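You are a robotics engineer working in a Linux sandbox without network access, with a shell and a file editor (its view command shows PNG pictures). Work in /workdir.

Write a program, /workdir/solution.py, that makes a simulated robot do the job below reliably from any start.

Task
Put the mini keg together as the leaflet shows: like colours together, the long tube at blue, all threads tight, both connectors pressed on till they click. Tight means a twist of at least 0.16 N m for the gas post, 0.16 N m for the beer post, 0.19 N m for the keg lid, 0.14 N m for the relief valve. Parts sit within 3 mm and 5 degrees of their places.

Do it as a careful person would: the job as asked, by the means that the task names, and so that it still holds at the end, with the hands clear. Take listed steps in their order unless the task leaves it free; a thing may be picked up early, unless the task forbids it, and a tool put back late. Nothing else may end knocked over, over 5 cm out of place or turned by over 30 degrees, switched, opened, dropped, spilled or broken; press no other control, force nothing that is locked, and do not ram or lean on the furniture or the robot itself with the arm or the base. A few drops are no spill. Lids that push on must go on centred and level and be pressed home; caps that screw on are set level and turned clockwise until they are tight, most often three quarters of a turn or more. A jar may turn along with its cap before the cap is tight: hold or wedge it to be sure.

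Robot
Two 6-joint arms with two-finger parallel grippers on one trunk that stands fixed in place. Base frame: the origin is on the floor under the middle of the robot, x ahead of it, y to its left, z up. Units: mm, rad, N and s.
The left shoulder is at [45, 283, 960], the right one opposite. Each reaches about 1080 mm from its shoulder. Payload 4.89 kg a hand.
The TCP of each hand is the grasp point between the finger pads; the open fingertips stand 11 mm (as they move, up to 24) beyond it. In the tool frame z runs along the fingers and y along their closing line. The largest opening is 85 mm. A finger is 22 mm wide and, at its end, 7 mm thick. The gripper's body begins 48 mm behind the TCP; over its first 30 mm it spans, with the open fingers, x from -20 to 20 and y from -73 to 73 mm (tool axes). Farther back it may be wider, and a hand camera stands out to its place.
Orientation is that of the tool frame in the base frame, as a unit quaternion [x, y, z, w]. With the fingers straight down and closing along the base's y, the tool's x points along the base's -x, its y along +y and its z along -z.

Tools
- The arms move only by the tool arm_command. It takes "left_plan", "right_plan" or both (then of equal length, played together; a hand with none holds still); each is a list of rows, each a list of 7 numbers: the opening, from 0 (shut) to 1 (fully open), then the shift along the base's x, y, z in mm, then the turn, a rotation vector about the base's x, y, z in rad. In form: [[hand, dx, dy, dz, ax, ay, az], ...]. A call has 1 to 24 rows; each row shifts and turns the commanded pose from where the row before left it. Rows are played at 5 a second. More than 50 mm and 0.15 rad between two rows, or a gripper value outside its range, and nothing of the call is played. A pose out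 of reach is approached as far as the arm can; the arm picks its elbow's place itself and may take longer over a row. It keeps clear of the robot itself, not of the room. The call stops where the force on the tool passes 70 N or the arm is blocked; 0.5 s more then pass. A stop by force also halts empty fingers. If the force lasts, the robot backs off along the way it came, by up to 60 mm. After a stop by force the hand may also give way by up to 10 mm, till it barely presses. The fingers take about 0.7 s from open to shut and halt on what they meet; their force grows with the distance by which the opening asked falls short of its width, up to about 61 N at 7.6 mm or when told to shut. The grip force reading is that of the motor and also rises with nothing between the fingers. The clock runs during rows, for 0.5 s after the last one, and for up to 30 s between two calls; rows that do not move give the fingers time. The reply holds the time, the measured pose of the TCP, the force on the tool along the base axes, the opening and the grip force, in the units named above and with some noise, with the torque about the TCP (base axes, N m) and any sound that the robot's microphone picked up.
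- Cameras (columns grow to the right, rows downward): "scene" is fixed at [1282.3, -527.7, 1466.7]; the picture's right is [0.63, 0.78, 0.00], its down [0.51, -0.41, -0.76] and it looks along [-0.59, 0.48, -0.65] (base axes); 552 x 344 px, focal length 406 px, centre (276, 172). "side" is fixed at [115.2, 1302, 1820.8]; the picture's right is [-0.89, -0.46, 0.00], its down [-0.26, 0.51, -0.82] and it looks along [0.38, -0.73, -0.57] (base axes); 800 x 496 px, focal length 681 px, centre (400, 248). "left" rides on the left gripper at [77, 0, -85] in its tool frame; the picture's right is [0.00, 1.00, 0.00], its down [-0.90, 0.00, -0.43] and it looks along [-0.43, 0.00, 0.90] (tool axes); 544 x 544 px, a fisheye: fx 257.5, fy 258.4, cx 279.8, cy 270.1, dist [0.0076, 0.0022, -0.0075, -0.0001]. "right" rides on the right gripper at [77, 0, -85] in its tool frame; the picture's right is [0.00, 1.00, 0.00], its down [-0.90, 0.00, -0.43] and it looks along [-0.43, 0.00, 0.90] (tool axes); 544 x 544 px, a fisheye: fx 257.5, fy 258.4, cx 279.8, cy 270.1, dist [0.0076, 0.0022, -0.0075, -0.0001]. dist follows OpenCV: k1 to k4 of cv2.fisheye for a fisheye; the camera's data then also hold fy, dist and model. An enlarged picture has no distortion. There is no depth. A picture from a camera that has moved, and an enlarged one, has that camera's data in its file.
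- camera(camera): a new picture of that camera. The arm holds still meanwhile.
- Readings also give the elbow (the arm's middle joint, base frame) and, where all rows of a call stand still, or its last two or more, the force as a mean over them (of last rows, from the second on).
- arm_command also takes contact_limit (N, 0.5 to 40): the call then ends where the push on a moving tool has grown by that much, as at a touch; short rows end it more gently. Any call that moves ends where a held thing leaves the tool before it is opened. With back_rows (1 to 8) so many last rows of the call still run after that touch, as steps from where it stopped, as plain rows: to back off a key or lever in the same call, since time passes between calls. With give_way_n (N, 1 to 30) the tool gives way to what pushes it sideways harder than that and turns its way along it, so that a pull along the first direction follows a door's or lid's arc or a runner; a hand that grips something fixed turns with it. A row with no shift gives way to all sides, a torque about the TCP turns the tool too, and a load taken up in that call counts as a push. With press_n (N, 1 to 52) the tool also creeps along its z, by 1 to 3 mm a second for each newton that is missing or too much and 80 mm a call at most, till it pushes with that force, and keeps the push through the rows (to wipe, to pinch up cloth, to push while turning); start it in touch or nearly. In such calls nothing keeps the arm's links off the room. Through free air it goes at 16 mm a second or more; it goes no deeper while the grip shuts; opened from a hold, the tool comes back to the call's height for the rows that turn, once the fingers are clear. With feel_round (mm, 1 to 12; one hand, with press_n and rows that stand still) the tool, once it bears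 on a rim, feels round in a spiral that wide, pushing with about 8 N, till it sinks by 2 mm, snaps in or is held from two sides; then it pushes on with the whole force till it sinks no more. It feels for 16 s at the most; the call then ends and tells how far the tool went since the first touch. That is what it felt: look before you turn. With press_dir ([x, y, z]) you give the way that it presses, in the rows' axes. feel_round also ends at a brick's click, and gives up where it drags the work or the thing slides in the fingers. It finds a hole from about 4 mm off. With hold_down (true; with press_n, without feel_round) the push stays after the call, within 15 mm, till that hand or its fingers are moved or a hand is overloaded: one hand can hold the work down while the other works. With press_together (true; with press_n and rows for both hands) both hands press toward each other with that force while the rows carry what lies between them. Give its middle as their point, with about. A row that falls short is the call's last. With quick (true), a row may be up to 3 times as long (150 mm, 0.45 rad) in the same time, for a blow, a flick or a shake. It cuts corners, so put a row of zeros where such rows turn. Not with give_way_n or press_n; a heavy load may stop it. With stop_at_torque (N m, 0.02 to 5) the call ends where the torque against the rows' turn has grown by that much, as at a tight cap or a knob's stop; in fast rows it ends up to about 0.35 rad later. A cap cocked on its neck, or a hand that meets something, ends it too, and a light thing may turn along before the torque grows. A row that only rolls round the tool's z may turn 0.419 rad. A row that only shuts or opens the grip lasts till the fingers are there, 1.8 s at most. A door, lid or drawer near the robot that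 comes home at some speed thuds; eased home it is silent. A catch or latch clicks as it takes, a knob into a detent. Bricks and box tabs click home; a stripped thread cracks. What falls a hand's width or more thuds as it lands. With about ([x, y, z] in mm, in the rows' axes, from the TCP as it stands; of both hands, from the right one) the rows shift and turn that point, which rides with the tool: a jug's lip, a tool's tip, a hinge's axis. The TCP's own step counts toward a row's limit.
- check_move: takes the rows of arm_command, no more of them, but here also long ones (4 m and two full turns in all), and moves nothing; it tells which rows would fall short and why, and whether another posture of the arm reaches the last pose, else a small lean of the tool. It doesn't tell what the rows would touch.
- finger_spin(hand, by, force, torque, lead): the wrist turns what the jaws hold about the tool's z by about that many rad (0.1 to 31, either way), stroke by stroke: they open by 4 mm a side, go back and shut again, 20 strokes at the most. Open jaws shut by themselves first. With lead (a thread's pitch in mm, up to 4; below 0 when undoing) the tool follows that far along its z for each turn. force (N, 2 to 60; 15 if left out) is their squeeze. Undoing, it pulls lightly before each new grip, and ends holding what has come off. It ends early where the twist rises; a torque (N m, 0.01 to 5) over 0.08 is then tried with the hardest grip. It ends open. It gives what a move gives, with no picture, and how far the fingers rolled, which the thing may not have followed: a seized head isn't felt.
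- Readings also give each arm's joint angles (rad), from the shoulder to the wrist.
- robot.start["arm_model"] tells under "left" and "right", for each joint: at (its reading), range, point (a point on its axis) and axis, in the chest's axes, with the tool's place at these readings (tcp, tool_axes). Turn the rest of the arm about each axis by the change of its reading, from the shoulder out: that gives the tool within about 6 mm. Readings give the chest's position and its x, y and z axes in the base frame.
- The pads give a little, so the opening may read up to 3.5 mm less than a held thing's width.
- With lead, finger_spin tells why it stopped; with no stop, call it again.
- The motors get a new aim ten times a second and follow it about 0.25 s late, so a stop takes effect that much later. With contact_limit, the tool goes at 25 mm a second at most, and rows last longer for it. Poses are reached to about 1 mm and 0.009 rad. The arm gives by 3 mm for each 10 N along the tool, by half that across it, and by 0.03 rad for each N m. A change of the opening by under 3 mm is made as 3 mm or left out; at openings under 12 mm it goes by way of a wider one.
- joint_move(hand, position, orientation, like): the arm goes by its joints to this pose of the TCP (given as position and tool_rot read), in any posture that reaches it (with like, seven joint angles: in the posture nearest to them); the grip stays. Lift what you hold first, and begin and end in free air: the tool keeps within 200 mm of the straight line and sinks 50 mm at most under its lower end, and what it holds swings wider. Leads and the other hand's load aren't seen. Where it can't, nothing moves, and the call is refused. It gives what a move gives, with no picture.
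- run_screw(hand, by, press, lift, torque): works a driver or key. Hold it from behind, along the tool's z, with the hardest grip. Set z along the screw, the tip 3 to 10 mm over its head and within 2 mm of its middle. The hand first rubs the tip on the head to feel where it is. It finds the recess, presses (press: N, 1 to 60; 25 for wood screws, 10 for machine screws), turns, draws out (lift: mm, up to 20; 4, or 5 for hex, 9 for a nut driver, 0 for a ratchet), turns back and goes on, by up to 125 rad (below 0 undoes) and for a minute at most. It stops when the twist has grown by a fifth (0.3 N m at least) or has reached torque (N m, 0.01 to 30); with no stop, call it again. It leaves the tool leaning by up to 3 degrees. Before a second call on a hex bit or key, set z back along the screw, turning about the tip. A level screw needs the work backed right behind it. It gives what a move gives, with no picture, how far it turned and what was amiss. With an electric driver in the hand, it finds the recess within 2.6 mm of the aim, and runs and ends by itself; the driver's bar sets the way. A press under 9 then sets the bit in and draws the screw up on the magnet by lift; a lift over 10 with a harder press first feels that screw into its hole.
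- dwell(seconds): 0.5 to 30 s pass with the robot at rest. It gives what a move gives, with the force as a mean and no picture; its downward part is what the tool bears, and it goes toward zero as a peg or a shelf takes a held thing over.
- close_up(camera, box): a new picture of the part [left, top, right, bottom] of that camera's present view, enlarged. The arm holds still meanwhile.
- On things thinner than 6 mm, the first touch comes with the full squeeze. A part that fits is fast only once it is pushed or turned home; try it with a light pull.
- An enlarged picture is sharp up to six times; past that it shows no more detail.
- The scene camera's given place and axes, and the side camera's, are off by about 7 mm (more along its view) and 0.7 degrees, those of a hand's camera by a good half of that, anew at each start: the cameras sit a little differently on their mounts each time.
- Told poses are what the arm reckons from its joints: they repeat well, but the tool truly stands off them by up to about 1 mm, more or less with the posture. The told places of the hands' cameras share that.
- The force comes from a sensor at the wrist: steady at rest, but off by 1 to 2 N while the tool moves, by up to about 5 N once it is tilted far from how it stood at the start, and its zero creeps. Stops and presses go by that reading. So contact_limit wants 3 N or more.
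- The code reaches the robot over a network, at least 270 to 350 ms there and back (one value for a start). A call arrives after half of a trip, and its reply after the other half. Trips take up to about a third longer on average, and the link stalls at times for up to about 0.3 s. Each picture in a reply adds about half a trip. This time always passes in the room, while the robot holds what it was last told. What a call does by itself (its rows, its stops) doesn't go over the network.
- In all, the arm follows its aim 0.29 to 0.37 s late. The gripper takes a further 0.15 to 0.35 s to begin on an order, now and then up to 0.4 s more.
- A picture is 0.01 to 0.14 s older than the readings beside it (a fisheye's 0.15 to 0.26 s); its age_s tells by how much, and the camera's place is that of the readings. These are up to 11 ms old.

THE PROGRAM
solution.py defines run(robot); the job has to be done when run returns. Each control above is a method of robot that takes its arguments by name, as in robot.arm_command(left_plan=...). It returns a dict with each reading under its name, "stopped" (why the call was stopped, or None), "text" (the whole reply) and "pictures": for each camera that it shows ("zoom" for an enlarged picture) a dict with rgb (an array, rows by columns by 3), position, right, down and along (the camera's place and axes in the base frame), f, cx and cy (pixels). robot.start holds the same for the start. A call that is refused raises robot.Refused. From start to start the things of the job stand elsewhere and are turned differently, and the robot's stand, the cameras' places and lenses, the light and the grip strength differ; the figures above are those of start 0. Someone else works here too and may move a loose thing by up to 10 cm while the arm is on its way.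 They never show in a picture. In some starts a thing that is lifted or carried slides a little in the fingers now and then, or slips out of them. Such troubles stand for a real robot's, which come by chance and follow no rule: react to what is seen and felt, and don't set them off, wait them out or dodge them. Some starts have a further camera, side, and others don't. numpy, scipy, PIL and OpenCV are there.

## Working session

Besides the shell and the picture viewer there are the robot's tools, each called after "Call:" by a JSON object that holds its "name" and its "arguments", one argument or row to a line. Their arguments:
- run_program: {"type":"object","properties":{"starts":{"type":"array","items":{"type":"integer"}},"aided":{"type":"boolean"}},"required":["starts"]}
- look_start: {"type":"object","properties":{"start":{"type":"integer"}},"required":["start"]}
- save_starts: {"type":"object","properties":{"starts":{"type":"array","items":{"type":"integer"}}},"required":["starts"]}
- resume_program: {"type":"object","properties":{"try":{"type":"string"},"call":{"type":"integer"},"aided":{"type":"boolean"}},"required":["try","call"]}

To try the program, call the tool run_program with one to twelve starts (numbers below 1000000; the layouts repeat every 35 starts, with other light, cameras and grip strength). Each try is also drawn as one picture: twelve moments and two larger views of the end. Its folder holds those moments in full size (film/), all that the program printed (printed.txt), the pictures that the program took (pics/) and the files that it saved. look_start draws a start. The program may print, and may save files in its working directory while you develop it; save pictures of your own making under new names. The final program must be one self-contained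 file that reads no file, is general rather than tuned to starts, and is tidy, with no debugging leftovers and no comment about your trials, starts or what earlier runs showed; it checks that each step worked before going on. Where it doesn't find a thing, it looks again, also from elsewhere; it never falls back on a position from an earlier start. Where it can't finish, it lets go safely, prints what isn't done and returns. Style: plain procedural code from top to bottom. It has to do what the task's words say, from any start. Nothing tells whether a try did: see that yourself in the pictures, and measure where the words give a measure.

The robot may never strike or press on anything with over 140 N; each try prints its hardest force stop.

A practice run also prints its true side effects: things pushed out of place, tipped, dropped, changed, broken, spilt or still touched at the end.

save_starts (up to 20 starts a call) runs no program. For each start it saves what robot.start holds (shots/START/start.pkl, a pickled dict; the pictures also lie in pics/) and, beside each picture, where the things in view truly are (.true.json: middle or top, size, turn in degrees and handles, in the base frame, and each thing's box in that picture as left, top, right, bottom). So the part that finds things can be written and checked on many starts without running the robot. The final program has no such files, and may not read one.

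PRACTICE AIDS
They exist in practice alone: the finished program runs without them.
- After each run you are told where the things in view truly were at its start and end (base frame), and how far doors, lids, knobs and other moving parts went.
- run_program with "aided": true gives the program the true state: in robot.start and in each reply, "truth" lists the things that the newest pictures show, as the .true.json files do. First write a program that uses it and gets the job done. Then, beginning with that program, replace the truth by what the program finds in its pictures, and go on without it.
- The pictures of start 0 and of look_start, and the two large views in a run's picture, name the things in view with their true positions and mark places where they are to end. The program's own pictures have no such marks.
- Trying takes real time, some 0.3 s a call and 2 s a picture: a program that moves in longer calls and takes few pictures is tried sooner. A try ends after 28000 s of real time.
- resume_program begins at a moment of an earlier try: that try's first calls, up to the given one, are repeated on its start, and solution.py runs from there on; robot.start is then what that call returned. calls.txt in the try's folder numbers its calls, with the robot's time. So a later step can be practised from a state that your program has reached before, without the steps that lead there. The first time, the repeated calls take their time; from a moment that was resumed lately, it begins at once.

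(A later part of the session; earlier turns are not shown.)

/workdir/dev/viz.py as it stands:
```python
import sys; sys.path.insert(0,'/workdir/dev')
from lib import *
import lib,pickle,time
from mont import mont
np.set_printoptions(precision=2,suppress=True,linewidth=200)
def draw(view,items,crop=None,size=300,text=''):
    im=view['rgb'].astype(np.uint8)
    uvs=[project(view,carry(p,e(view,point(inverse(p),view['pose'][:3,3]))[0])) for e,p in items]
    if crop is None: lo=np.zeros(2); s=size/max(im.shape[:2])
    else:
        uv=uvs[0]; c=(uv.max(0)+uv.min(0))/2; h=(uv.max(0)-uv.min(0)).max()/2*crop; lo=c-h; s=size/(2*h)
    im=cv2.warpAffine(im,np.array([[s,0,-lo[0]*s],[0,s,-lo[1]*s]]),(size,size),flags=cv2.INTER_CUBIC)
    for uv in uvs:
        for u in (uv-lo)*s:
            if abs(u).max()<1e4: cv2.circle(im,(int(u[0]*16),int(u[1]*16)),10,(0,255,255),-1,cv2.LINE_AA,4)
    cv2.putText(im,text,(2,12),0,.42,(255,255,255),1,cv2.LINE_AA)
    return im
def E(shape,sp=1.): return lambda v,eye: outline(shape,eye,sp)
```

```bash
cd /workdir && cat src/5_plan.py src/6_handle.py
```

```text
# ---------------------------------------------------------------- planning grips

# Where the jaws may bear on a part: from and to which distance under its top, and its width there.
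GRIP_ZONES = {"tube": [(7.5, 40, 7.7)], "poppet": [(6.5, 24, 9.4)], "post": [(24, 42, 27.4), (2.5, 18.5, 17)],
              "lid": [(13, 29, 57.8)], "valve": [(2, 13, 25.2), (14.5, 25.5, 16)],
              "connector": [(28.5, 41.5, 31), (2, 27, 25)]}
GRIP_TILTS = np.array([0, 15, 30, 45, 55, 62, 70, 80, 90, 105, 120, 135, 150, -15, -30, -45, -60, -75, -90, -105, -120, -135]) * DEG
PAD_HALF, PAD_LENGTH = 10.9, 37.0


def grips(name, slack):
    """Ways to hold a part: its pose in the tool frame, the jaws' gap shut and open, the tool's tilt and a price."""
    thing = cell["things"][name]
    top = thing["shape"][0]["z"].max()
    body = skin(thing["shape"][:1], 1.5)[0]
    found = []
    for (upper, lower, width), tilt, reach in itertools.product(GRIP_ZONES[thing["kind"]], GRIP_TILTS, (2.9, 3.8, 5.5, 8, 10.9)):
        tip = fingertip(width)
        turn = about(1, np.pi - tilt)
        deeper = turn[:3, 0] * (-1 if tilt >= 0 else 1)
        heights = np.arange(top - lower - 12, top - upper + 12)
        poses = frame(tip * UP + deeper * (PAD_HALF * abs(np.cos(tilt)) - reach) - np.outer(heights, turn[:3, 2])) @ turn
        x, _, z = np.moveaxis(carry(poses, np.outer(np.arange(top - lower, top - upper, 0.5), UP)), -1, 0)
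        firmness = np.clip(np.min([PAD_HALF - abs(x), tip - z, z - tip + PAD_LENGTH], axis=0), 0, 4).sum(axis=1) / 2
        x, _, z = np.moveaxis(carry(poses, body[abs(body[:, 1]) > width / 2 + 0.6]), -1, 0)
        firmness[np.any((abs(x) < PAD_HALF + 1.8) & (z < tip + 1.8), axis=1)] = 0
        good = np.flatnonzero(firmness >= max(6, min(0.7 * firmness.max(), 32)))
        for index in np.unique(good[[0, len(good) // 2, -1]]) if len(good) else ():
            found.append({"pose": poses[index], "width": width, "opening": max(width, 9) + slack, "tilt": tilt,
                          "price": 25 / min(firmness[index], 45)})
    return found


def hand_gaps(hand, poses, grip, tree):
    """The gaps that a hand leaves, open or shut, to things and to the ground; none where it can't reach."""
    gaps = np.full((2, len(poses)), -1.0)
    balls = np.concatenate([hand_balls(grip["width"]), hand_balls(grip["opening"])[:-6]])
    centres = carry(poses, balls[:, :3])
    gaps[1] = np.min(centres[..., 2] - balls[:, 3] - support(centres, balls[:, 3] + 1), axis=1)
    usable = (gaps[1] > 0) & (strain(hand, poses) < 1)
    if usable.any():
        gaps[0, usable] = ball_clearance(hand, poses[usable], balls, tree, False)
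    return gaps


def cheapest(hand, poses, grip, tree, rise):
    """Of tool poses, the one that is safest to open or shut the jaws at and rise from: its price and itself."""
    gap, _ = hand_gaps(hand, poses, grip, tree)
    effort = np.maximum(strain(hand, poses), strain(hand, shifted(poses, rise * UP)))
    prices = 4 / np.clip(gap, 0.1, 12) + effort ** 2 + 0.05 * abs(posture(hand, poses)[0][:, 1:]).sum(axis=1)
    prices[(gap < 0.7) | (effort >= 1)] = np.inf
    return prices.min(), poses[prices.argmin()]


def levelled(pose):
    """A pose turned about its own axis till its y is level."""
    return pose @ about(2, np.arctan2(pose[2, 1], pose[2, 0]))


def picks(hand, name, pose, choices):
    """The grips with which a hand can take a part that lies at a pose: price, tool pose and grip, best first."""
    barbs = [carry(pose, skin([body], 2)[0]) for body in cell["things"][name]["shape"][1:]]
    tree = cKDTree(np.concatenate([obstacles(hand, [name]).data] + barbs), balanced_tree=False)
    rolls = levelled(pose) @ about(2, circle(24))
    found = []
    for grip in choices:
        price, tool = cheapest(hand, rolls @ inverse(grip["pose"]), grip, tree, 50)
        if price < np.inf:
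            price += 2.5 * cell["things"][name]["failed"].count((hand, grip["tilt"]))
            found.append((price + grip["price"] + 0.3 * abs(tool[2, 1]) + 0.3 * (np.pi - lean(tool)), tool, grip))
    return sorted(found, key=lambda option: option[0])


def seat_pose(name, height):
    return cell["things"]["keg"]["pose"] @ frame(PARTS[name].port + height * UP)


def tip_hidden(thing, tilt):
    """Whether, held at a tilt, a slim part hides its own lower end from the hand's camera."""
    return thing["kind"] in ("tube", "poppet") and abs(tilt - 33 * DEG) < 17 * DEG


def setting(hand, name, grip, tree):
    """The best way to set a part on its seat with a grip: the price, and the tool's pose when it may let go."""
    part = PARTS[name]
    poses = seat_pose(name, part.deep) @ about(2, circle(36)) @ inverse(grip["pose"])
    price, tool = cheapest(hand, poses, grip, tree, part.mouth - part.deep + 25)
    price += tip_hidden(cell["things"][name], grip["tilt"]) * (4 if name.endswith("tube") else 0.7)
    return price + 0.5 * abs(grip["tilt"]) + 2 * (grip["tilt"] < -5 * DEG), tool


def direct_plan(name, pose):
    """The best pick after which a part can go straight to its seat: price, hand, tool pose and grip."""
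    choices = [grip for grip in cell["things"][name]["grips"] if -20 * DEG < grip["tilt"] < 85 * DEG]
    near, best = nearest_hand(pose[:3, 3]), (np.inf, None, None, None)
    for hand, surcharge in ((near, 0), (OTHER[near], 2.5)):
        tree = obstacles(hand, [name])
        for price, tool, grip in picks(hand, name, pose, choices):
            if price + surcharge < best[0]:
                price += surcharge + setting(hand, name, grip, tree)[0]
                best = min(best, (price, hand, tool, grip), key=lambda option: option[0])
    return best


def free_spots(hand, name):
    """Roomy places on the boards within easy reach of a hand, best first."""
    spots = np.concatenate([carry(board, grid(np.arange(-90, 61, 15), np.arange(-40, 41, 20), [0])) for board in cell["boards"]])
    others = np.concatenate(known_clouds([name])[1:])
    room = cKDTree(others[:, :2]).query(spots[:, :2])[0]
    keg_room = length((spots - cell["things"]["keg"]["pose"][:3, 3])[:, :2])
    prices = 0.4 * np.maximum(abs(length(spots - shoulder(hand)) - 640) - 120, 0) - np.minimum(room, 90) - 0.2 * np.minimum(keg_room, 280)
    for earlier in cell["things"][name]["put at"]:
        prices += 30 * (length(spots - earlier) < 40)
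    for _ in range(4):
        best = np.argmin(np.where(room > 30, prices, np.inf))
        yield spots[best]
        prices[length(spots - spots[best]) < 40] = np.inf


def lay_downs(hand, name, grip, spot, ease=0.0):
    """Ways to put a held part down on a spot, upright or else lying: price and tool pose, best first.

    With ease, the tool leans by so much less than it should, and the part topples the rest of the way.
    """
    thing = cell["things"][name]
    tree = obstacles(hand, [name])
    stands = name == "lid" or (thing["kind"] not in ("tube", "poppet") and abs(grip["tilt"]) < 72 * DEG)
    tool_lean = grip["tilt"] if stands else grip["tilt"] - np.copysign(np.pi / 2, grip["tilt"])
    tools = about(2, circle(24)) @ DOWNWARD @ about(1, tool_lean - np.clip(tool_lean, -ease, ease))
    clouds = carry(tools @ grip["pose"], thing["cloud"])
    tools = frame(spot - np.column_stack([clouds[..., :2].mean(axis=1), clouds[..., 2].min(axis=1) - 0.5])) @ tools
    if ease:
        tools = shifted(tools, np.outer(np.clip(1.5 - hand_gaps(hand, tools, grip, tree)[1], 0, 15), UP))
    outward = unit((spot - shoulder(hand)) * (1, 1, 0))
    found = [(cheapest(hand, tool[None], grip, tree, 50)[0] + (not stands) * 2
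              + dot((tool @ grip["pose"])[:3, 2], outward), tool) for tool in tools]
    return sorted((option for option in found if option[0] < np.inf), key=lambda option: option[0])


def staging(hand, name, grip):
    """Where to put a part down so that it can be taken afresh for its seat: the price of that, and the tool pose."""
    best = np.inf, None
    for spot in free_spots(hand, name):
        for _, tool in lay_downs(hand, name, grip, spot)[:6:2]:
            price = direct_plan(name, shifted(tool @ grip["pose"], -0.5 * UP))[0]
            best = min(best, (price, tool), key=lambda option: option[0])
            if price < 7:
                return best
    return best


def plan_pick(name, slack):
    """How to take a part: hand, tool pose, grip, and whether it can then go straight to its seat; or None."""
    thing = cell["things"][name]
    thing["grips"] = grips(name, slack)
    near = nearest_hand(thing["pose"][:3, 3])
    direct_price, *direct = direct_plan(name, thing["pose"])
    for hand in (near, OTHER[near]) if direct_price > 9 else ():
        tried = set()
        for price, tool, grip in picks(hand, name, thing["pose"], thing["grips"]):
            if grip["tilt"] not in tried and price + 5 < direct_price and (len(tried) < 4 or direct_price == np.inf):
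                tried.add(grip["tilt"])
                if staging(hand, name, dict(grip, pose=inverse(tool) @ thing["pose"]))[0] + 2 < direct_price:
                    return hand, tool, grip, False
    if direct_price < np.inf:
        return (*direct, True)
    return plan_turnover(near) if name == "lid" else None


def plan_turnover(hand):
    """How to take an upturned lid so that it can be tipped farthest toward upright, in the form that plan_pick gives."""
    lid = cell["things"]["lid"]
    options = sorted(picks(hand, "lid", lid["pose"], lid["grips"]), key=lambda option: option[0] + 8 * abs(option[2]["tilt"] - 0.3))
    return (hand, *options[0][1:], False) if options else None


# ---------------------------------------------------------------- taking and putting down

def standoff(hand, tool, opening):
    """A pose near a grip from which the open hand can go straight in, and to which it can back out."""
    back = -tool[:3, 2]
    ways = unit(np.array([back, UP, back + UP, back * (1, 1, 0.2)]))
    paths = frame(ways[:, None] * np.arange(3, 46, 3)[:, None]) @ tool
    gaps = ball_clearance(hand, paths, hand_balls(opening), obstacles(hand), False)
    return paths[np.argmax(np.minimum(gaps.min(axis=1), 2.5) + 0.03 * gaps[:, -1] - 5 * (strain(hand, paths[:, -1]) > 1)), -1]


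def still_there(hand, name):
    """A last look before the jaws go round a part; one that is mostly hidden counts as there."""
    thing = cell["things"][name]
    target = heart(name, thing["pose"])
    view = snapshot(hand, target, 42)
    others = np.concatenate(known_clouds([name])[1:])
    blot(view["free"], view, others[length(others - view["pose"][:3, 3]) < length(target - view["pose"][:3, 3])], 1.5, 0)
    shown = sample(view["free"], project(view, carry(thing["pose"], thing["cloud"]))[None]).mean()
    spread = np.array([1, 1, 1, 0.01, 0.01, 0.01])
    pose, match = fit([view], shape_edges(thing["shape"], 1), thing["pose"], heart(name, np.eye(4)), spread, (3, 1.5, 0.7))
    print("  still there", name, round(match, 2), round(shown, 2), heart(name, pose) - target)  # DEBUG
    match < 0.2 and keep("there " + name, view, thing["shape"], pose)  # DEBUG
    return match > 0.15 * thing["clarity"] or shown < 0.2


def holds(hand, width):
    return width - 4 < jaw_gap(hand) < width + 2.5


def take(name, hand, tool, grip):
    """Grips a part and lifts it; tells whether the hand then holds it."""
    thing = cell["things"][name]
    opening = grip["opening"]
    start = standoff(hand, tool, opening)
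    set_jaws(hand, opening)
    if not travel(hand, start, rest=2) or not still_there(hand, name):
        return False
    near = shifted(tool, 0.1 * (start[:3, 3] - tool[:3, 3]))
    tips = fingertip(grip["width"]) * UP
    if move(hand, near, speed=5, contact_limit=8) or steer(hand, tips, point(tool, tips)) > 2:
        move(hand, start, speed=15)
        return False
    set_jaws(hand, grip["width"] - 9)
    print("  gripped", name, jaw_gap(hand), cell["reading"][hand + "_wrist_force"], tool_pose(hand)[:3, 3] - tool[:3, 3])  # DEBUG
    if not holds(hand, grip["width"]):
        if jaw_gap(hand) < max(grip["width"] - 7, 2):
            thing["not at"].append(heart(name, thing["pose"]))
        set_jaws(hand, max(opening, jaw_gap(hand) + 6))
        move(hand, start, speed=15)
        return False
    thing.update(grip=squared(inverse(tool_pose(hand)) @ thing["pose"]), width=grip["width"], opening=opening, pose=None)
    cell.update(held=name, holder=hand)
    nudge(hand, 50 * UP, speed=10, rest=2)
    return holds(hand, grip["width"]) and measure_grip(name, [grip_view(hand, name)])


def squared(grip):
    """A part's pose in the tool frame once the jaws have centred it and lined it up."""
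    axis = grip[:3, 2]
    pose = frame(turn=np.cross(axis, unit(axis * (1, 0, 1)))) @ grip
    pose[:3, 3] = grip[:3, 3] * (1, 0, 1)
    return pose


def grip_tilt(grip):
    return np.arctan2(grip[0, 2], -grip[2, 2])


def grip_view(hand, name):
    """A picture of a held part, with the camera's pose in the tool frame."""
    view = snapshot(hand, heart(name, tool_pose(hand) @ cell["things"][name]["grip"]), 40)
    return dict(view, pose=inverse(view["tool"]) @ view["pose"], free=view["beside fingers"])


def fit_in_jaws(views, thing, grip, pinch, freedom):
    """Fits a held part, which can only slide and swing between the pads; gives the match and its pose.

    One camera hardly tells distance, or the swing of a slim part as a whole, so these are changed little.
    """
    way = pinch - views[0]["pose"][:3, 3]
    sight = frame(pinch) @ about(1, np.arctan2(way[0], way[2]))
    local = inverse(sight) @ grip

    def edges(_, eye):
        points, tangents, across, paints = outline(thing["shape"], point(inverse(local), eye), 0.7)
        return carry(local, points), tangents @ local[:3, :3].T, across @ local[:3, :3].T, paints

    skew = 0.4 / np.clip(length(grip[:3, 3] - pinch), 25, 50)
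    swing = 0.002 if thing["kind"] in ("poppet", "tube") else 0.05 * freedom
    spread = np.array([freedom, 0.4, 0.3 * freedom, skew, swing, skew])
    moved, match = fit(views, edges, sight, np.zeros(3), spread, (2.5, 1.2, 0.6))
    return match, moved @ local


def find_tip(views, shape, grip):
    """Swings a held tube about its flange till its far end lies where the pictures show it, if they do."""
    top = shape[0]["z"].max()
    flange = point(grip, top * UP)
    misses = grid(np.arange(-(top // 5), top // 5, 0.5), np.linspace(-1, 1, 9) * (0.4 + top / 90))
    poses = frame(flange, misses @ [(0, 1, 0), np.cross(grip[:3, 2], (0, 1, 0))] / top) @ frame(-flange) @ grip
    columns = outline(shape, point(inverse(grip), views[0]["pose"][:3, 3]), 0.6)
    end = [column[columns[0][:, 2] < 2.1] for column in columns]
    scores = edge_scores(views, lambda *_: end, poses, 1, 3) - 0.04 * np.minimum(abs(misses) / (3, misses[-1, 1]), 1).sum(axis=1)
    best = scores.argmax()
    rival = scores[abs(misses[:, 0] - misses[best, 0]) > 2.5].max()
    print("  tip", misses[best], scores[best].round(2), rival.round(2))  # DEBUG
    return poses[best] if scores[best] > max(rival, 0.06) + 0.05 else grip


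def measure_grip(name, views):
    """Sees how a part sits in the jaws, also after a slide or a swing; tells whether it is there."""
    thing = cell["things"][name]
    known = squared(thing["grip"])
    pinch = point(known, point(inverse(known), (0, 0, fingertip(thing["width"]) - 5)) * UP)
    match, grip = fit_in_jaws(views, thing, known, pinch, 0.7)
    first = match  # DEBUG
    slips = grid((-4, 0, 4), [0], (-4, 0, 4), [0], np.arange(-3, 4) * 0.035 if name == "long tube" else [0], [0])
    others = [fit_in_jaws(views[-1:], thing, trial, pinch, 1.5)
              for trial in frame(pinch + slips[:, :3], slips[:, 3:]) @ frame(-pinch) @ known]
    slipped = max(others, key=lambda found: found[0] - 0.004 * length(found[1][:3, 3] - grip[:3, 3]))
    slipped = fit_in_jaws(views, thing, slipped[1], pinch, 0.7)
    if slipped[0] > (1.2 if name == "long tube" else 1.35) * match:
        match, grip = slipped
        print("  SLIPPED")  # DEBUG
    if thing["kind"] == "tube" and not tip_hidden(thing, grip_tilt(grip)):
        grip = find_tip(views, thing["shape"], grip)
    print("  in hand", name, round(first, 2), round(slipped[0], 2), grip[:3, 3] - known[:3, 3], turn_between(known, grip) / DEG, (turn_between(known, slipped[1])[1] / DEG).round(1))  # DEBUG
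    [keep("grip " + name, dict(view, known=known), thing["shape"], grip) for view in views]  # DEBUG
    if match < 0.12 * thing["clarity"]:
        return False
    thing["grip"] = grip
    held_truth(name)  # DEBUG
    return True


def held_grip(name):
    thing = cell["things"][name]
    return {"pose": thing["grip"], "width": thing["width"], "opening": thing["opening"], "tilt": grip_tilt(thing["grip"])}


def let_go(hand):
    """Opens the jaws and backs away from what they held."""
    thing = cell["things"][cell["held"]]
    thing["pose"] = tool_pose(hand) @ thing["grip"]
    cell["held"] = None
    if thing["kind"] == "poppet":
        set_jaws(hand, thing["width"] + 3.2)
    set_jaws(hand, thing["opening"])
    move(hand, standoff(hand, tool_pose(hand), jaw_gap(hand)), speed=10)


def put_down(hand, name):
    """Leaves a held part on a board, if it can in such a way that the next grip will suit its seat."""
    thing, grip = cell["things"][name], held_grip(name)
    anyhow = (tool for ease in np.arange(0, 91, 7.5) * DEG for spot in free_spots(hand, name)
              for _, tool in lay_downs(hand, name, grip, spot, ease)[:2])
    for tool in itertools.chain([staging(hand, name, grip)[1]], anyhow):
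        if tool is not None and travel(hand, shifted(tool, 30 * UP)):
            if not nudge(hand, -26 * UP, speed=4, contact_limit=5):
                nudge(hand, -8 * UP, speed=0.7, contact_limit=3)
            let_go(hand)
            thing["put at"].append(heart(name, thing["pose"]))
        if not cell["held"] or not holds(hand, grip["width"]):
            return
    raise GivingUp(f"there is no place to put the {name} down")


def shove(name):
    """Pushes a part some way along the ground with the shut fingers, to where it has most room; tells whether it could."""
    thing = cell["things"][name]
    cloud, middle = carry(thing["pose"], thing["cloud"]), heart(name, thing["pose"])
    hand = nearest_hand(middle)
    tree, others, shut = obstacles(hand), obstacles(hand, [name]), {"width": 0, "opening": 0}
    yaws, tilts = grid(circle(4), (0, 0.6)).T
    options = []
    for angle, rise in itertools.product(circle(24), (2, 5, 11)):
        way = revolve(angle, 1, 0)
        path = cloud[::4] + np.arange(6, 37, 6)[:, None, None] * way
        spot = middle * (1, 1, 0) + (dot(cloud - middle, way).min() - 18) * way + (cloud[:, 2].min() + rise) * UP
        tools = frame(spot + np.outer(PAD_HALF * tilts, UP)) @ about(2, angle + yaws) @ DOWNWARD @ about(1, tilts) @ frame(-fingertip(0) * UP)
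        tools = tools[hand_gaps(hand, shifted(tools, 40 * way), shut, others)[0] > 1]
        if len(tools) and spot[2] < cloud[:, 2].max() - 3 and np.all(path[..., 2] > support(path) - 3):
            room = min(others.query(path[-1])[0].min(), 40) - 20 * np.any(path[-1, :, 2] < ground(path[-1], 10) - 3)
            price, tool = cheapest(hand, tools, shut, tree, 45)
            options.append((price - 0.2 * room + 0.003 * length(spot - shoulder(hand) + 80 * way), tool, way))
    price, tool, way = min(options, key=lambda option: option[0], default=(np.inf, None, None))
    print("  SHOVE", name, price, way)  # DEBUG
    cell["opening"][hand] = 0
    if price == np.inf or not travel(hand, shifted(tool, 45 * UP), rest=4):
        return False
    if not nudge(hand, -45 * UP, speed=5, contact_limit=6):
        nudge(hand, 40 * way, speed=3, contact_limit=8)
    nudge(hand, 45 * UP - 3 * way)
    return True


def move_keg(shift):
    """Lifts the keg a little, by its neck or by the lid once that is on, and sets it down elsewhere.

    The jaws close along the line through the keg's middle, so that it cannot swing between them.
    """
    keg = cell["things"]["keg"]
    width, tips = (57.8, 7) if inside(keg["shape"], NECK + 18 * UP) else (50, 2.7)
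    grip = {"width": width, "opening": width + 10}
    yaws, tilts = (grid((-15, 0, 15, 165, 180, 195), (-15, 0, 15)) * DEG).T
    tools = (keg["pose"] @ frame(NECK + np.outer(tips + PAD_HALF * abs(tilts), UP)) @ about(2, yaws)
             @ DOWNWARD @ about(1, tilts) @ frame(-fingertip(width) * UP))
    beside_neck = carry(keg["pose"], keg["cloud"][length((keg["cloud"] - NECK)[:, :2]) > width / 2 + 1])
    tree = cKDTree(np.concatenate(known_clouds(["keg"]) + [beside_neck]))
    options = [(cheapest(hand, tool[None], grip, tree, 55)[0] + abs(np.sin(yaw)) + abs(tilt), tool, hand)
               for hand in HANDS for tool, yaw, tilt in zip(tools, yaws, tilts)
               if strain(hand, shifted(tool, shift + 55 * UP)) < 1]
    price, tool, hand = min(options, key=lambda option: option[0], default=(np.inf, None, None))
    print("  move keg", shift, price, hand)  # DEBUG
    if price == np.inf:
        return
    set_jaws(hand, grip["opening"])
    if not travel(hand, shifted(tool, 55 * UP), rest=2):
        return
    tool = inverse(keg["pose"]) @ tool
    if sight_keg(hand, NECK, keg["shape"]) and not nudge(hand, -51 * UP, speed=5, contact_limit=6):
        steer(hand, np.zeros(3), (keg["pose"] @ tool)[:3, 3])
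        set_jaws(hand, width - 9)
        if holds(hand, width):
            start = tool_pose(hand)[:3, 3]
            nudge(hand, 9 * UP, speed=3, rest=2)
            nudge(hand, shift, speed=5, contact_limit=10)
            nudge(hand, (start - tool_pose(hand)[:3, 3] - 1.5) * UP, speed=2, contact_limit=12)
            keg["pose"] = shifted(keg["pose"], (tool_pose(hand)[:3, 3] - start) * (1, 1, 0))
    back_off(hand)
    find_keg_again()
    tell(cell["robot"], "keg")  # DEBUG


def back_off(hand):
    set_jaws(hand, jaw_gap(hand) + 10)
    nudge(hand, 55 * UP, speed=10)


def keg_strain(shifts):
    """For shifts of the keg, how hard its farthest port would be to reach from straight above."""
    over_ports = carry(cell["things"]["keg"]["pose"], np.array([GAS_PORT + 112 * UP, BEER_PORT + 112 * UP, NECK + 90 * UP]))
    tools = frame(over_ports + shifts[:, None]) @ DOWNWARD
    return np.min([strain(hand, tools) for hand in HANDS], axis=0).max(axis=1)


def keg_shifts():
    """Shifts of the keg, with prices that grow with their length, with lack of room and with the arms' strain."""
    centre = cell["things"]["keg"]["pose"][:2, 3]
    shifts = grid(*[np.arange(-200, 201, 5)] * 2, [0])
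    others = np.concatenate(known_clouds(["keg"]) + [carry(board, board_edges(None, UP)[0]) for board in cell["boards"]])
    room = cKDTree(others[:, :2]).query(centre + np.multiply.outer((0.4, 0.7, 1), shifts[:, :2]))[0].min(axis=0) - 87
    return shifts, length(shifts) + 2 * np.maximum(60 - room, 0) + 1000 * (np.maximum(keg_strain(shifts) - 0.7, 0) + (room < 8))


def draw_keg_near():
    """Moves the keg, no farther than needed, to where all its ports can be reached from above."""
    for _ in range(3):
        if keg_strain(np.zeros((1, 3))) > 0.9:
            shifts, prices = keg_shifts()
            move_keg(shifts[prices.argmin()])


def move_keg_from(spot):
    """Moves the keg away from a spot at its foot; tells whether it has left it more room."""
    before = (cell["things"]["keg"]["pose"][:3, 3] - spot) * (1, 1, 0)
    if not 85 < length(before) < 150:
        return False
    shifts, prices = keg_shifts()
    move_keg(shifts[np.argmin(prices + 20 * np.maximum(160 - length(before + shifts), 0))])
    return length((cell["things"]["keg"]["pose"][:3, 3] - spot)[:2]) > length(before) + 5
```

```bash
cd /workdir && cat src/9_run.py dev/rp.py exp/r4.py exp/common.py
```

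```text
# ---------------------------------------------------------------- the job

STEPS = (("short tube", "long tube"), ("gas poppet", "beer poppet"), ("gas post", "beer post"),
         ("lid",), ("valve",), ("gas connector",), ("beer connector",))


def neighbours(name, spot, reach):
    """The other loose parts that were last seen within reach of a spot, nearest first."""
    gaps = {other: length(carry(thing["pose"], thing["cloud"]) - spot).min() for other, thing in cell["things"].items()
            if other not in (name, "keg") and thing["pose"] is not None}
    return [other for other in sorted(gaps, key=gaps.get) if gaps[other] < reach]


def check_neighbours(name, spot):
    for other in neighbours(name, spot, 180):
        find_again(other, cell["things"][other]["pose"])


def locate(name):
    """Makes sure of where a loose part lies."""
    thing = cell["things"][name]
    spot = thing.get("lost at", work_frame()[:3, 3]) if thing["pose"] is None else heart(name, thing["pose"])
    found = find_near(name, spot) if thing["pose"] is None else find_again(name, thing["pose"])
    if not found:
        find_keg_again()
        check_neighbours(name, spot)
        thing["not at"].clear()
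        found = find_near(name, spot + (25, 25, 0))
    if not found:
        raise GivingUp(f"the {name} cannot be found")


def note_lost(name, pose):
    """Notes where to look for a part that has fallen from a pose; it may have dropped back to where it came from."""
    thing, spot = cell["things"][name], heart(name, pose)
    back = length((spot - heart(name, thing["last seen"]))[:2]) < 20
    thing.update({"pose": thing["last seen"] if back else None, "lost at": np.append(spot[:2], support(spot))})


def set_aside(name):
    """Puts the held part down; tells whether it has rather left the hand over its seat."""
    thing, hand = cell["things"][name], cell["holder"]
    if holds(hand, thing["width"]):
        put_down(hand, name)
    if cell["held"]:
        print("  DROPPED")  # DEBUG
        cell["held"], thing["pose"] = None, tool_pose(hand) @ thing["grip"]
        if length((thing["pose"] - seat_pose(name, 0))[:2, 3]) < 30:
            return True
        note_lost(name, thing["pose"])
    return False


def make_room(name):
    """Frees a part that no hand can grip: takes away a part beside it, pushes it into the open, or moves the keg."""
    spot = heart(name, cell["things"][name]["pose"])
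    for other in neighbours(name, spot, 45):
        plan = find_again(other, cell["things"][other]["pose"]) and plan_pick(other, 10)
        print("  MAKE ROOM", other, bool(plan))  # DEBUG
        if plan:
            take(other, *plan[:3])
            if cell["held"]:
                set_aside(other)
            return
    if not shove(name) and not move_keg_from(spot):
        raise GivingUp(f"the {name} lies where no hand can grip it")


def deliver(name):
    """One attempt to bring a part from where it lies onto its seat; tells whether to look for it there.

    A post that did not go on is first put down again, as it may have upset its poppet.
    """
    thing = cell["things"][name]
    print(name, cell["robot"].n, cell["reading"]["time_s"])  # DEBUG
    tries = 2 if thing["kind"] != "post" else 0 if thing["askew"] else 1
    if not thing["askew"]:
        locate(name)
    plan = plan_pick(name, 10) or plan_pick(name, 4)
    if plan is None:
        make_room(name)
        return thing["askew"]
    hand, tool, grip, suits = plan
    print("  plan", hand, round(grip["tilt"] / DEG), grip["width"], round(grip["price"], 1), suits)  # DEBUG
    taken = take(name, hand, tool, grip)
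    if not taken:
        print("  TAKE FAILED")  # DEBUG
        thing["failed"].append((hand, grip["tilt"]))
    if not cell["held"]:
        check_neighbours(name, heart(name, thing["pose"]))
        return thing["askew"]
    thing["askew"] = False
    for _ in range(tries if taken and suits else 0):
        if holds(hand, thing["width"]) and set_on_seat(hand, name):
            let_go(hand)
            return True
        print("  SET FAILED")  # DEBUG
    return set_aside(name)


def reshape_keg():
    shape = keg_shape()
    for name, (height, yaw) in cell["fitted"].items():
        on_keg = frame(PARTS[name].port + height * UP, yaw * UP)
        shape += [dict(body, pose=on_keg @ body["pose"]) for body in PARTS[name].shape]
    cell["things"]["keg"] = describe("keg", shape, cell["things"]["keg"]["pose"])


def attach(name, height, yaw):
    """Counts a part on its seat as a piece of the keg."""
    cell["fitted"][name] = height, yaw
    cell["things"][name]["pose"] = None
    reshape_keg()


def detach(name):
    """Counts a part on its seat as a thing of its own; gives its height and its yaw."""
    height, yaw = cell["fitted"].pop(name)
    cell["things"][name]["pose"] = seat_pose(name, height) @ about(2, yaw)
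    reshape_keg()
    return height, yaw


def check_seat(name, lowest, leans=()):
    """Looks for a part on its seat, down to some height; gives its height, its offset, its lean and its yaw, or None."""
    port, last = PARTS[name].port, inverse(seat_pose(name, 0)) @ cell["things"][name]["pose"]
    heights = np.arange(lowest, max(last[2, 3], lowest + 3) + 1, 3)
    trials = [frame(port + (lowest + 4) * UP, revolve(circle(8), angle, 0)) for angle in leans] + [frame(port + np.outer(heights, UP))]
    pose = see_on_seat(name, np.concatenate(trials) @ about(2, turn_between(np.eye(4), last)[2]), frame(port + lowest * UP))
    if pose is None:
        return None
    return pose[2, 3] - PLATE, length((heart(name, pose) - port)[:2]), lean(pose), turn_between(np.eye(4), pose)[2]


def rests_squarely(name):
    """Tells whether a part rests squarely on its seat, and notes how it is."""
    thing, part = cell["things"][name], PARTS[name]
    seen = check_seat(name, part.loose, () if thing["kind"] == "tube" else (10 * DEG, 22 * DEG))
    if not seen:
        print("  NOT SEEN", name)  # DEBUG
        thing["askew"] = False
        note_lost(name, seat_pose(name, 0))
        return False
    height, offset, tilt, yaw = seen
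    thing["askew"] = height > part.safe or offset > 3.5 or tilt > 9 * DEG
    thing["askew"] and print("  ASKEW", name)  # DEBUG
    if not thing["askew"]:
        attach(name, part.loose if abs(height - part.loose) < 1.8 else height, yaw)
    return not thing["askew"]


def bring(name):
    """Brings a part onto its seat; before a post goes on, sees that its poppet still stands."""
    thing, poppet = cell["things"][name], name.replace("post", "poppet")
    for _ in range(12):
        if not thing["askew"]:
            draw_keg_near()
            if thing["kind"] == "post":
                detach(poppet)
                if not rests_squarely(poppet):
                    bring(poppet)
        if deliver(name) and rests_squarely(name):
            save_cell(cell["robot"])  # DEBUG
            return
    raise GivingUp(f"the {name} could not be set on its seat")


def fasten(name):
    """Screws, presses or pushes a part home, and sees that it is there."""
    kind, part = cell["things"][name]["kind"], PARTS[name]
    height, yaw = detach(name)
    fast, tilt = kind in ("tube", "poppet"), 0
    for attempt in itertools.count():
        if fast and height < part.home + 1.8 and tilt < 4 * DEG:
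            break
        if attempt == 5:
            raise GivingUp(f"the {name} could not be brought home")
        if kind in THREADS:
            fast = screw_down(name, loose=height > part.home + 1.8)
        elif kind == "connector":
            fast = press_on(name, yaw) or fast
        else:
            push_home(name)
        seen = check_seat(name, part.home) or check_seat(name, part.home)
        if not seen:
            raise GivingUp(f"the {name} is no longer seen on its seat")
        height, _, tilt, yaw = seen
    attach(name, part.home, 0)


def straighten_connectors(allowed):
    """Looks at the connectors, which swivel easily, and turns them till both are seen to point as in the leaflet."""
    straight = 0
    for name in ("gas connector", "beer connector") * 4:
        detach(name)
        seen = check_seat(name, PARTS[name].home)
        straight += 1
        if seen and abs(seen[3]) > allowed:
            attach(name, PARTS[name].home, seen[3])
            draw_keg_near()
            press_on(name, detach(name)[1], forces=())
            straight = 0
        attach(name, PARTS[name].home, 0)
        if straight == 2:
            return


def put_keg_back(place):
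    """Takes a keg that has been moved back to where it stood, and sees that the connectors have not swivelled."""
    for attempt in itertools.count():
        way_back = (place - cell["things"]["keg"]["pose"][:3, 3]) * (1, 1, 0)
        if length(way_back) < 40:
            return
        if attempt == 5:
            raise GivingUp("the keg could not be moved")
        move_keg(way_back - 12 * unit(way_back))
        if attempt < 2:
            straighten_connectors(3.8 * DEG)


def assemble(remaining):
    """Fits the parts in the leaflet's order, striking each off the list once it is home."""
    for hand in HANDS:
        calibrate(hand)
    if not find_everything():
        raise GivingUp("the keg and the boards cannot be found")
    save_cell(cell["robot"])  # DEBUG
    keg_place = cell["things"]["keg"]["pose"][:3, 3].copy()
    for step in STEPS:
        for name in step:
            bring(name)
        for name in step:
            fasten(name)
            remaining.remove(name)
            print("DONE", name)  # DEBUG
        save_cell(cell["robot"])  # DEBUG
    straighten_connectors(2.5 * DEG)
    put_keg_back(keg_place)


def clear_hands():
    """Puts down what is still held and takes both hands away."""
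    if cell["held"]:
        try:
            put_down(cell["holder"], cell["held"])
        except GivingUp:
            nudge(cell["holder"], -400 * UP, speed=5, contact_limit=4)
            let_go(cell["holder"])
    cell["held"] = None
    for hand in HANDS:
        park(hand)


def run(robot):
    set_up(robot)
    remaining = list(PARTS)
    try:
        assemble(remaining)
        print("The keg is put together.")
    except (GivingUp, robot.Refused) as trouble:
        print(f"Stopped: {trouble}. Not done: {', '.join(remaining) or 'putting the keg back'}.")
    clear_hands()
# offline replay: load(run[,cellno]) ; views(run,[pic numbers]) ; shown(run,P,lo,hi) -> numbers
from viz import *
import json,glob,os,re
def load(run,k=-1):
    c=pickle.load(open(sorted(glob.glob(f'/workdir/runs/{run}/cell*.pkl'))[k],'rb')); cell.update(c)
    for n,p in PARTS.items(): cell['things'][n]=describe(n,p.shape,c['things'][n]['pose'])
    reshape_keg()
def index(run):
    fs=sorted(int(os.path.basename(f).split('_')[0]) for f in glob.glob(f'/workdir/runs/{run}/pics/*zoom.png')); w={'l':85,'r':85}; L=[]
    for l in open(f'/workdir/runs/{run}/calls.log'):
        m=re.search(r' ([lr]) x\d+ .* w([\d.]+)',l)
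        if m: w[m[1]]=float(m[2])
        m=re.search(r'^(\d+) close {camera: (\w+)',l)
        if m: L.append((m[2],w[m[2][0]],int(m[1])))
    return dict(zip(fs,L))
def views(run,nums):
    I=index(run); V=[]
    for n in nums:
        hand,w,_=I[n]; j=json.load(open(f'/workdir/runs/{run}/pics/{n:03d}_zoom.json')); j['rgb']=cv2.imread(f'/workdir/runs/{run}/pics/{n:03d}_zoom.png')[...,::-1]
        T=camera_pose(j); T[:3,:3]=Rotation.from_matrix(T[:3,:3]).as_matrix(); T=T@inverse(CAMERA_MOUNT)
        cell['reading']={hand+'_position':T[:3,3],hand+'_tool_rot':Rotation.from_matrix(T[:3,:3]).as_quat(),hand+'_gripper_width':w}
        class R: close_up=staticmethod(lambda **k:{'pictures':{'zoom':j}})
        cell['robot']=R; V.append(dict(snapshot(hand,T[:3,3],50),n=n))
    return V
def shown(run,P,lo=0,hi=9999):
    out=[]
    for n in index(run):
        j=json.load(open(f'/workdir/runs/{run}/pics/{n:03d}_zoom.json')); q=point(inverse(camera_pose(j)),P); u=q[:2]/q[2]*j['f']+(j['cx'],j['cy'])
        if lo<=n<=hi and q[2]>0 and (u>20).all() and (u<520).all(): out.append((n,int(272*length(q)/j['f'])))
    return out
def show(V,n,P,size=300,cols=5):
    if os.path.exists('/workdir/pics/m.png'): os.remove('/workdir/pics/m.png')
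    mont('/workdir/pics/m.png',[draw(v,[(E(cell['things'][n]['shape'],2),p) for p in P],None,size,str(v['n'])) for v in V],cols)

def main(robot):
    resume(robot,'034_start72/cell0461.pkl')
    cell['aim']={h:tool_pose(h) for h in HANDS}
    cell['things']['lid'].update({'pose':None,'lost at':np.array([775,260,749.])})
    bring('lid')
    clear_hands()
def choose(r): return main


# ---- development only
import sys, pickle, time, traceback
np.set_printoptions(precision=2,suppress=True,linewidth=200)
TRUTH={}
NAMES={'mini keg':'keg','short dip tube':'short tube','long dip tube':'long tube','keg lid':'lid','relief valve':'valve'}
def note_truth(r):
    for t in r.get('truth') or []:
        if isinstance(t,str): continue
        n=NAMES.get(t['name'],t['name'])
        if n=='poppet':
            ks=[k for k in TRUTH if k.startswith('poppet')]
            near=[k for k in ks if length(np.subtract(TRUTH[k]['centre'],t['centre']))<120]
            n=near[0] if near else 'poppet%d'%len(ks)
        TRUTH[n]=t
class Spy:
    def __init__(s,r): s.r=r; s.start=r.start; s.Refused=r.Refused; s.n=0; s.last=r.start; s.take(r.start)
    def take(s,x):
        t=x.get('truth')
        if isinstance(t,dict): t=t.get('things')
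        note_truth({'truth':t})
    def note(s,k,a,x):
        h=a.get('hand') or ('left' if 'left_plan' in a else 'right'); rows=a.get(h+'_plan')
        t='%d %s %s %s'%(s.n,x.get('time_s',''),k[:5],{p:q for p,q in a.items() if not p.endswith('_plan')} or '')
        if rows: t+=' %s x%d o%.1f %s %s'%(h[0],len(rows),rows[-1][0]*85,np.sum(rows,axis=0)[1:4].round(1),np.sum(rows,axis=0)[4:].round(2))
        if h+'_position' in x: t+=' -> p%s f%s t%s w%s j%.2f %s'%(x[h+'_position'],x.get(h+'_mean force') or x[h+'_wrist_force'],x[h+'_wrist_torque'],x[h+'_gripper_width'],x[h+'_joint angles'][-1],' | '.join(l for l in x['text'].split('\n') if not l.startswith(('left_','right_','chest','time','truth')) and 'joints allow' not in l and 'stops so far' not in l)[:200])
        open('calls.log','a').write(' '.join(t.replace(',','').replace("'",'').split())+'\n')
    def __getattr__(s,k):
        def f(**a):
            x=getattr(s.r,k)(**a); s.n+=1; s.last=x; s.take(x)
            try: s.note(k,a,x)
            except Exception as e: print('note',e,list(x))
            return x
        return f
def slim(v,**k):
    return None if v is None else dict({a:b for a,b in v.items() if a not in('maps',)},**k)
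main=run
def choose(r): return r
def run(robot):
    sys.stdout=open('log.txt','w',buffering=1)
    try: main(Spy(robot))
    except Exception: traceback.print_exc(file=sys.stdout)
KEPT=[]
def keep(tag,view,shape,pose):
    KEPT.append(dict(slim(view),tag=tag,shape=shape,fit=pose)); pickle.dump(KEPT[-1],open('keep%03d.pkl'%len(KEPT),'wb'))
def tell(robot,n):
    if not TRUTH: return
    r=robot.camera(camera='scene'); k=TRUTH['keg']; K=frame([*k['centre'][:2],740],[0,0,k['yaw']*DEG])
    for m,t in TRUTH.items():
        if m==n or ('poppet' in n and 'poppet' in m and t['centre'][2]>800 and length(point(inverse(K),t['centre'])-PARTS[n].port)<60): print('  TRUE',m,point(inverse(K),t['centre']),t['tilt'],t['yaw']-k['yaw'],np.subtract(t['foot_top_z'],880),'keg',k['centre'],k['yaw'],'call',robot.n)
def save_cell(robot):
    pickle.dump({k:v for k,v in cell.items() if k not in('robot','reading')},open('cell%04d.pkl'%robot.n,'wb'))
def resume(robot,path=None):
    robot.start=dict(robot.start,pictures={h:robot.camera(camera=h)['pictures'][h] for h in HANDS})
    if 'left_position' not in robot.start: robot.start=dict(robot.dwell(seconds=.5),pictures=robot.start['pictures'])
    set_up(robot)
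    if path:
        try: cell.update(pickle.load(open('/workdir/runs/'+path,'rb'))); print('loaded')
        except Exception as e: print('no load',e)
def held_truth(n):
    t=cell['robot'].last.get('truth') if hasattr(cell.get('robot'),'last') else None
    if isinstance(t,dict): t=t.get('things')
    th=cell['things'][n]; P=tool_pose(cell['holder'])@th['grip']; c=carry(P,th['cloud']); m=point(P,(0,0,th['shape'][0]['z'].max()/2))
    for x in t or []:
        if not isinstance(x,str) and n.split()[-1] in x['name'] and length(m-x['centre'])<30: print('  HELD TRUE',x['centre']-m,'tilt',x['tilt'],round(lean(P)/DEG,1))
```

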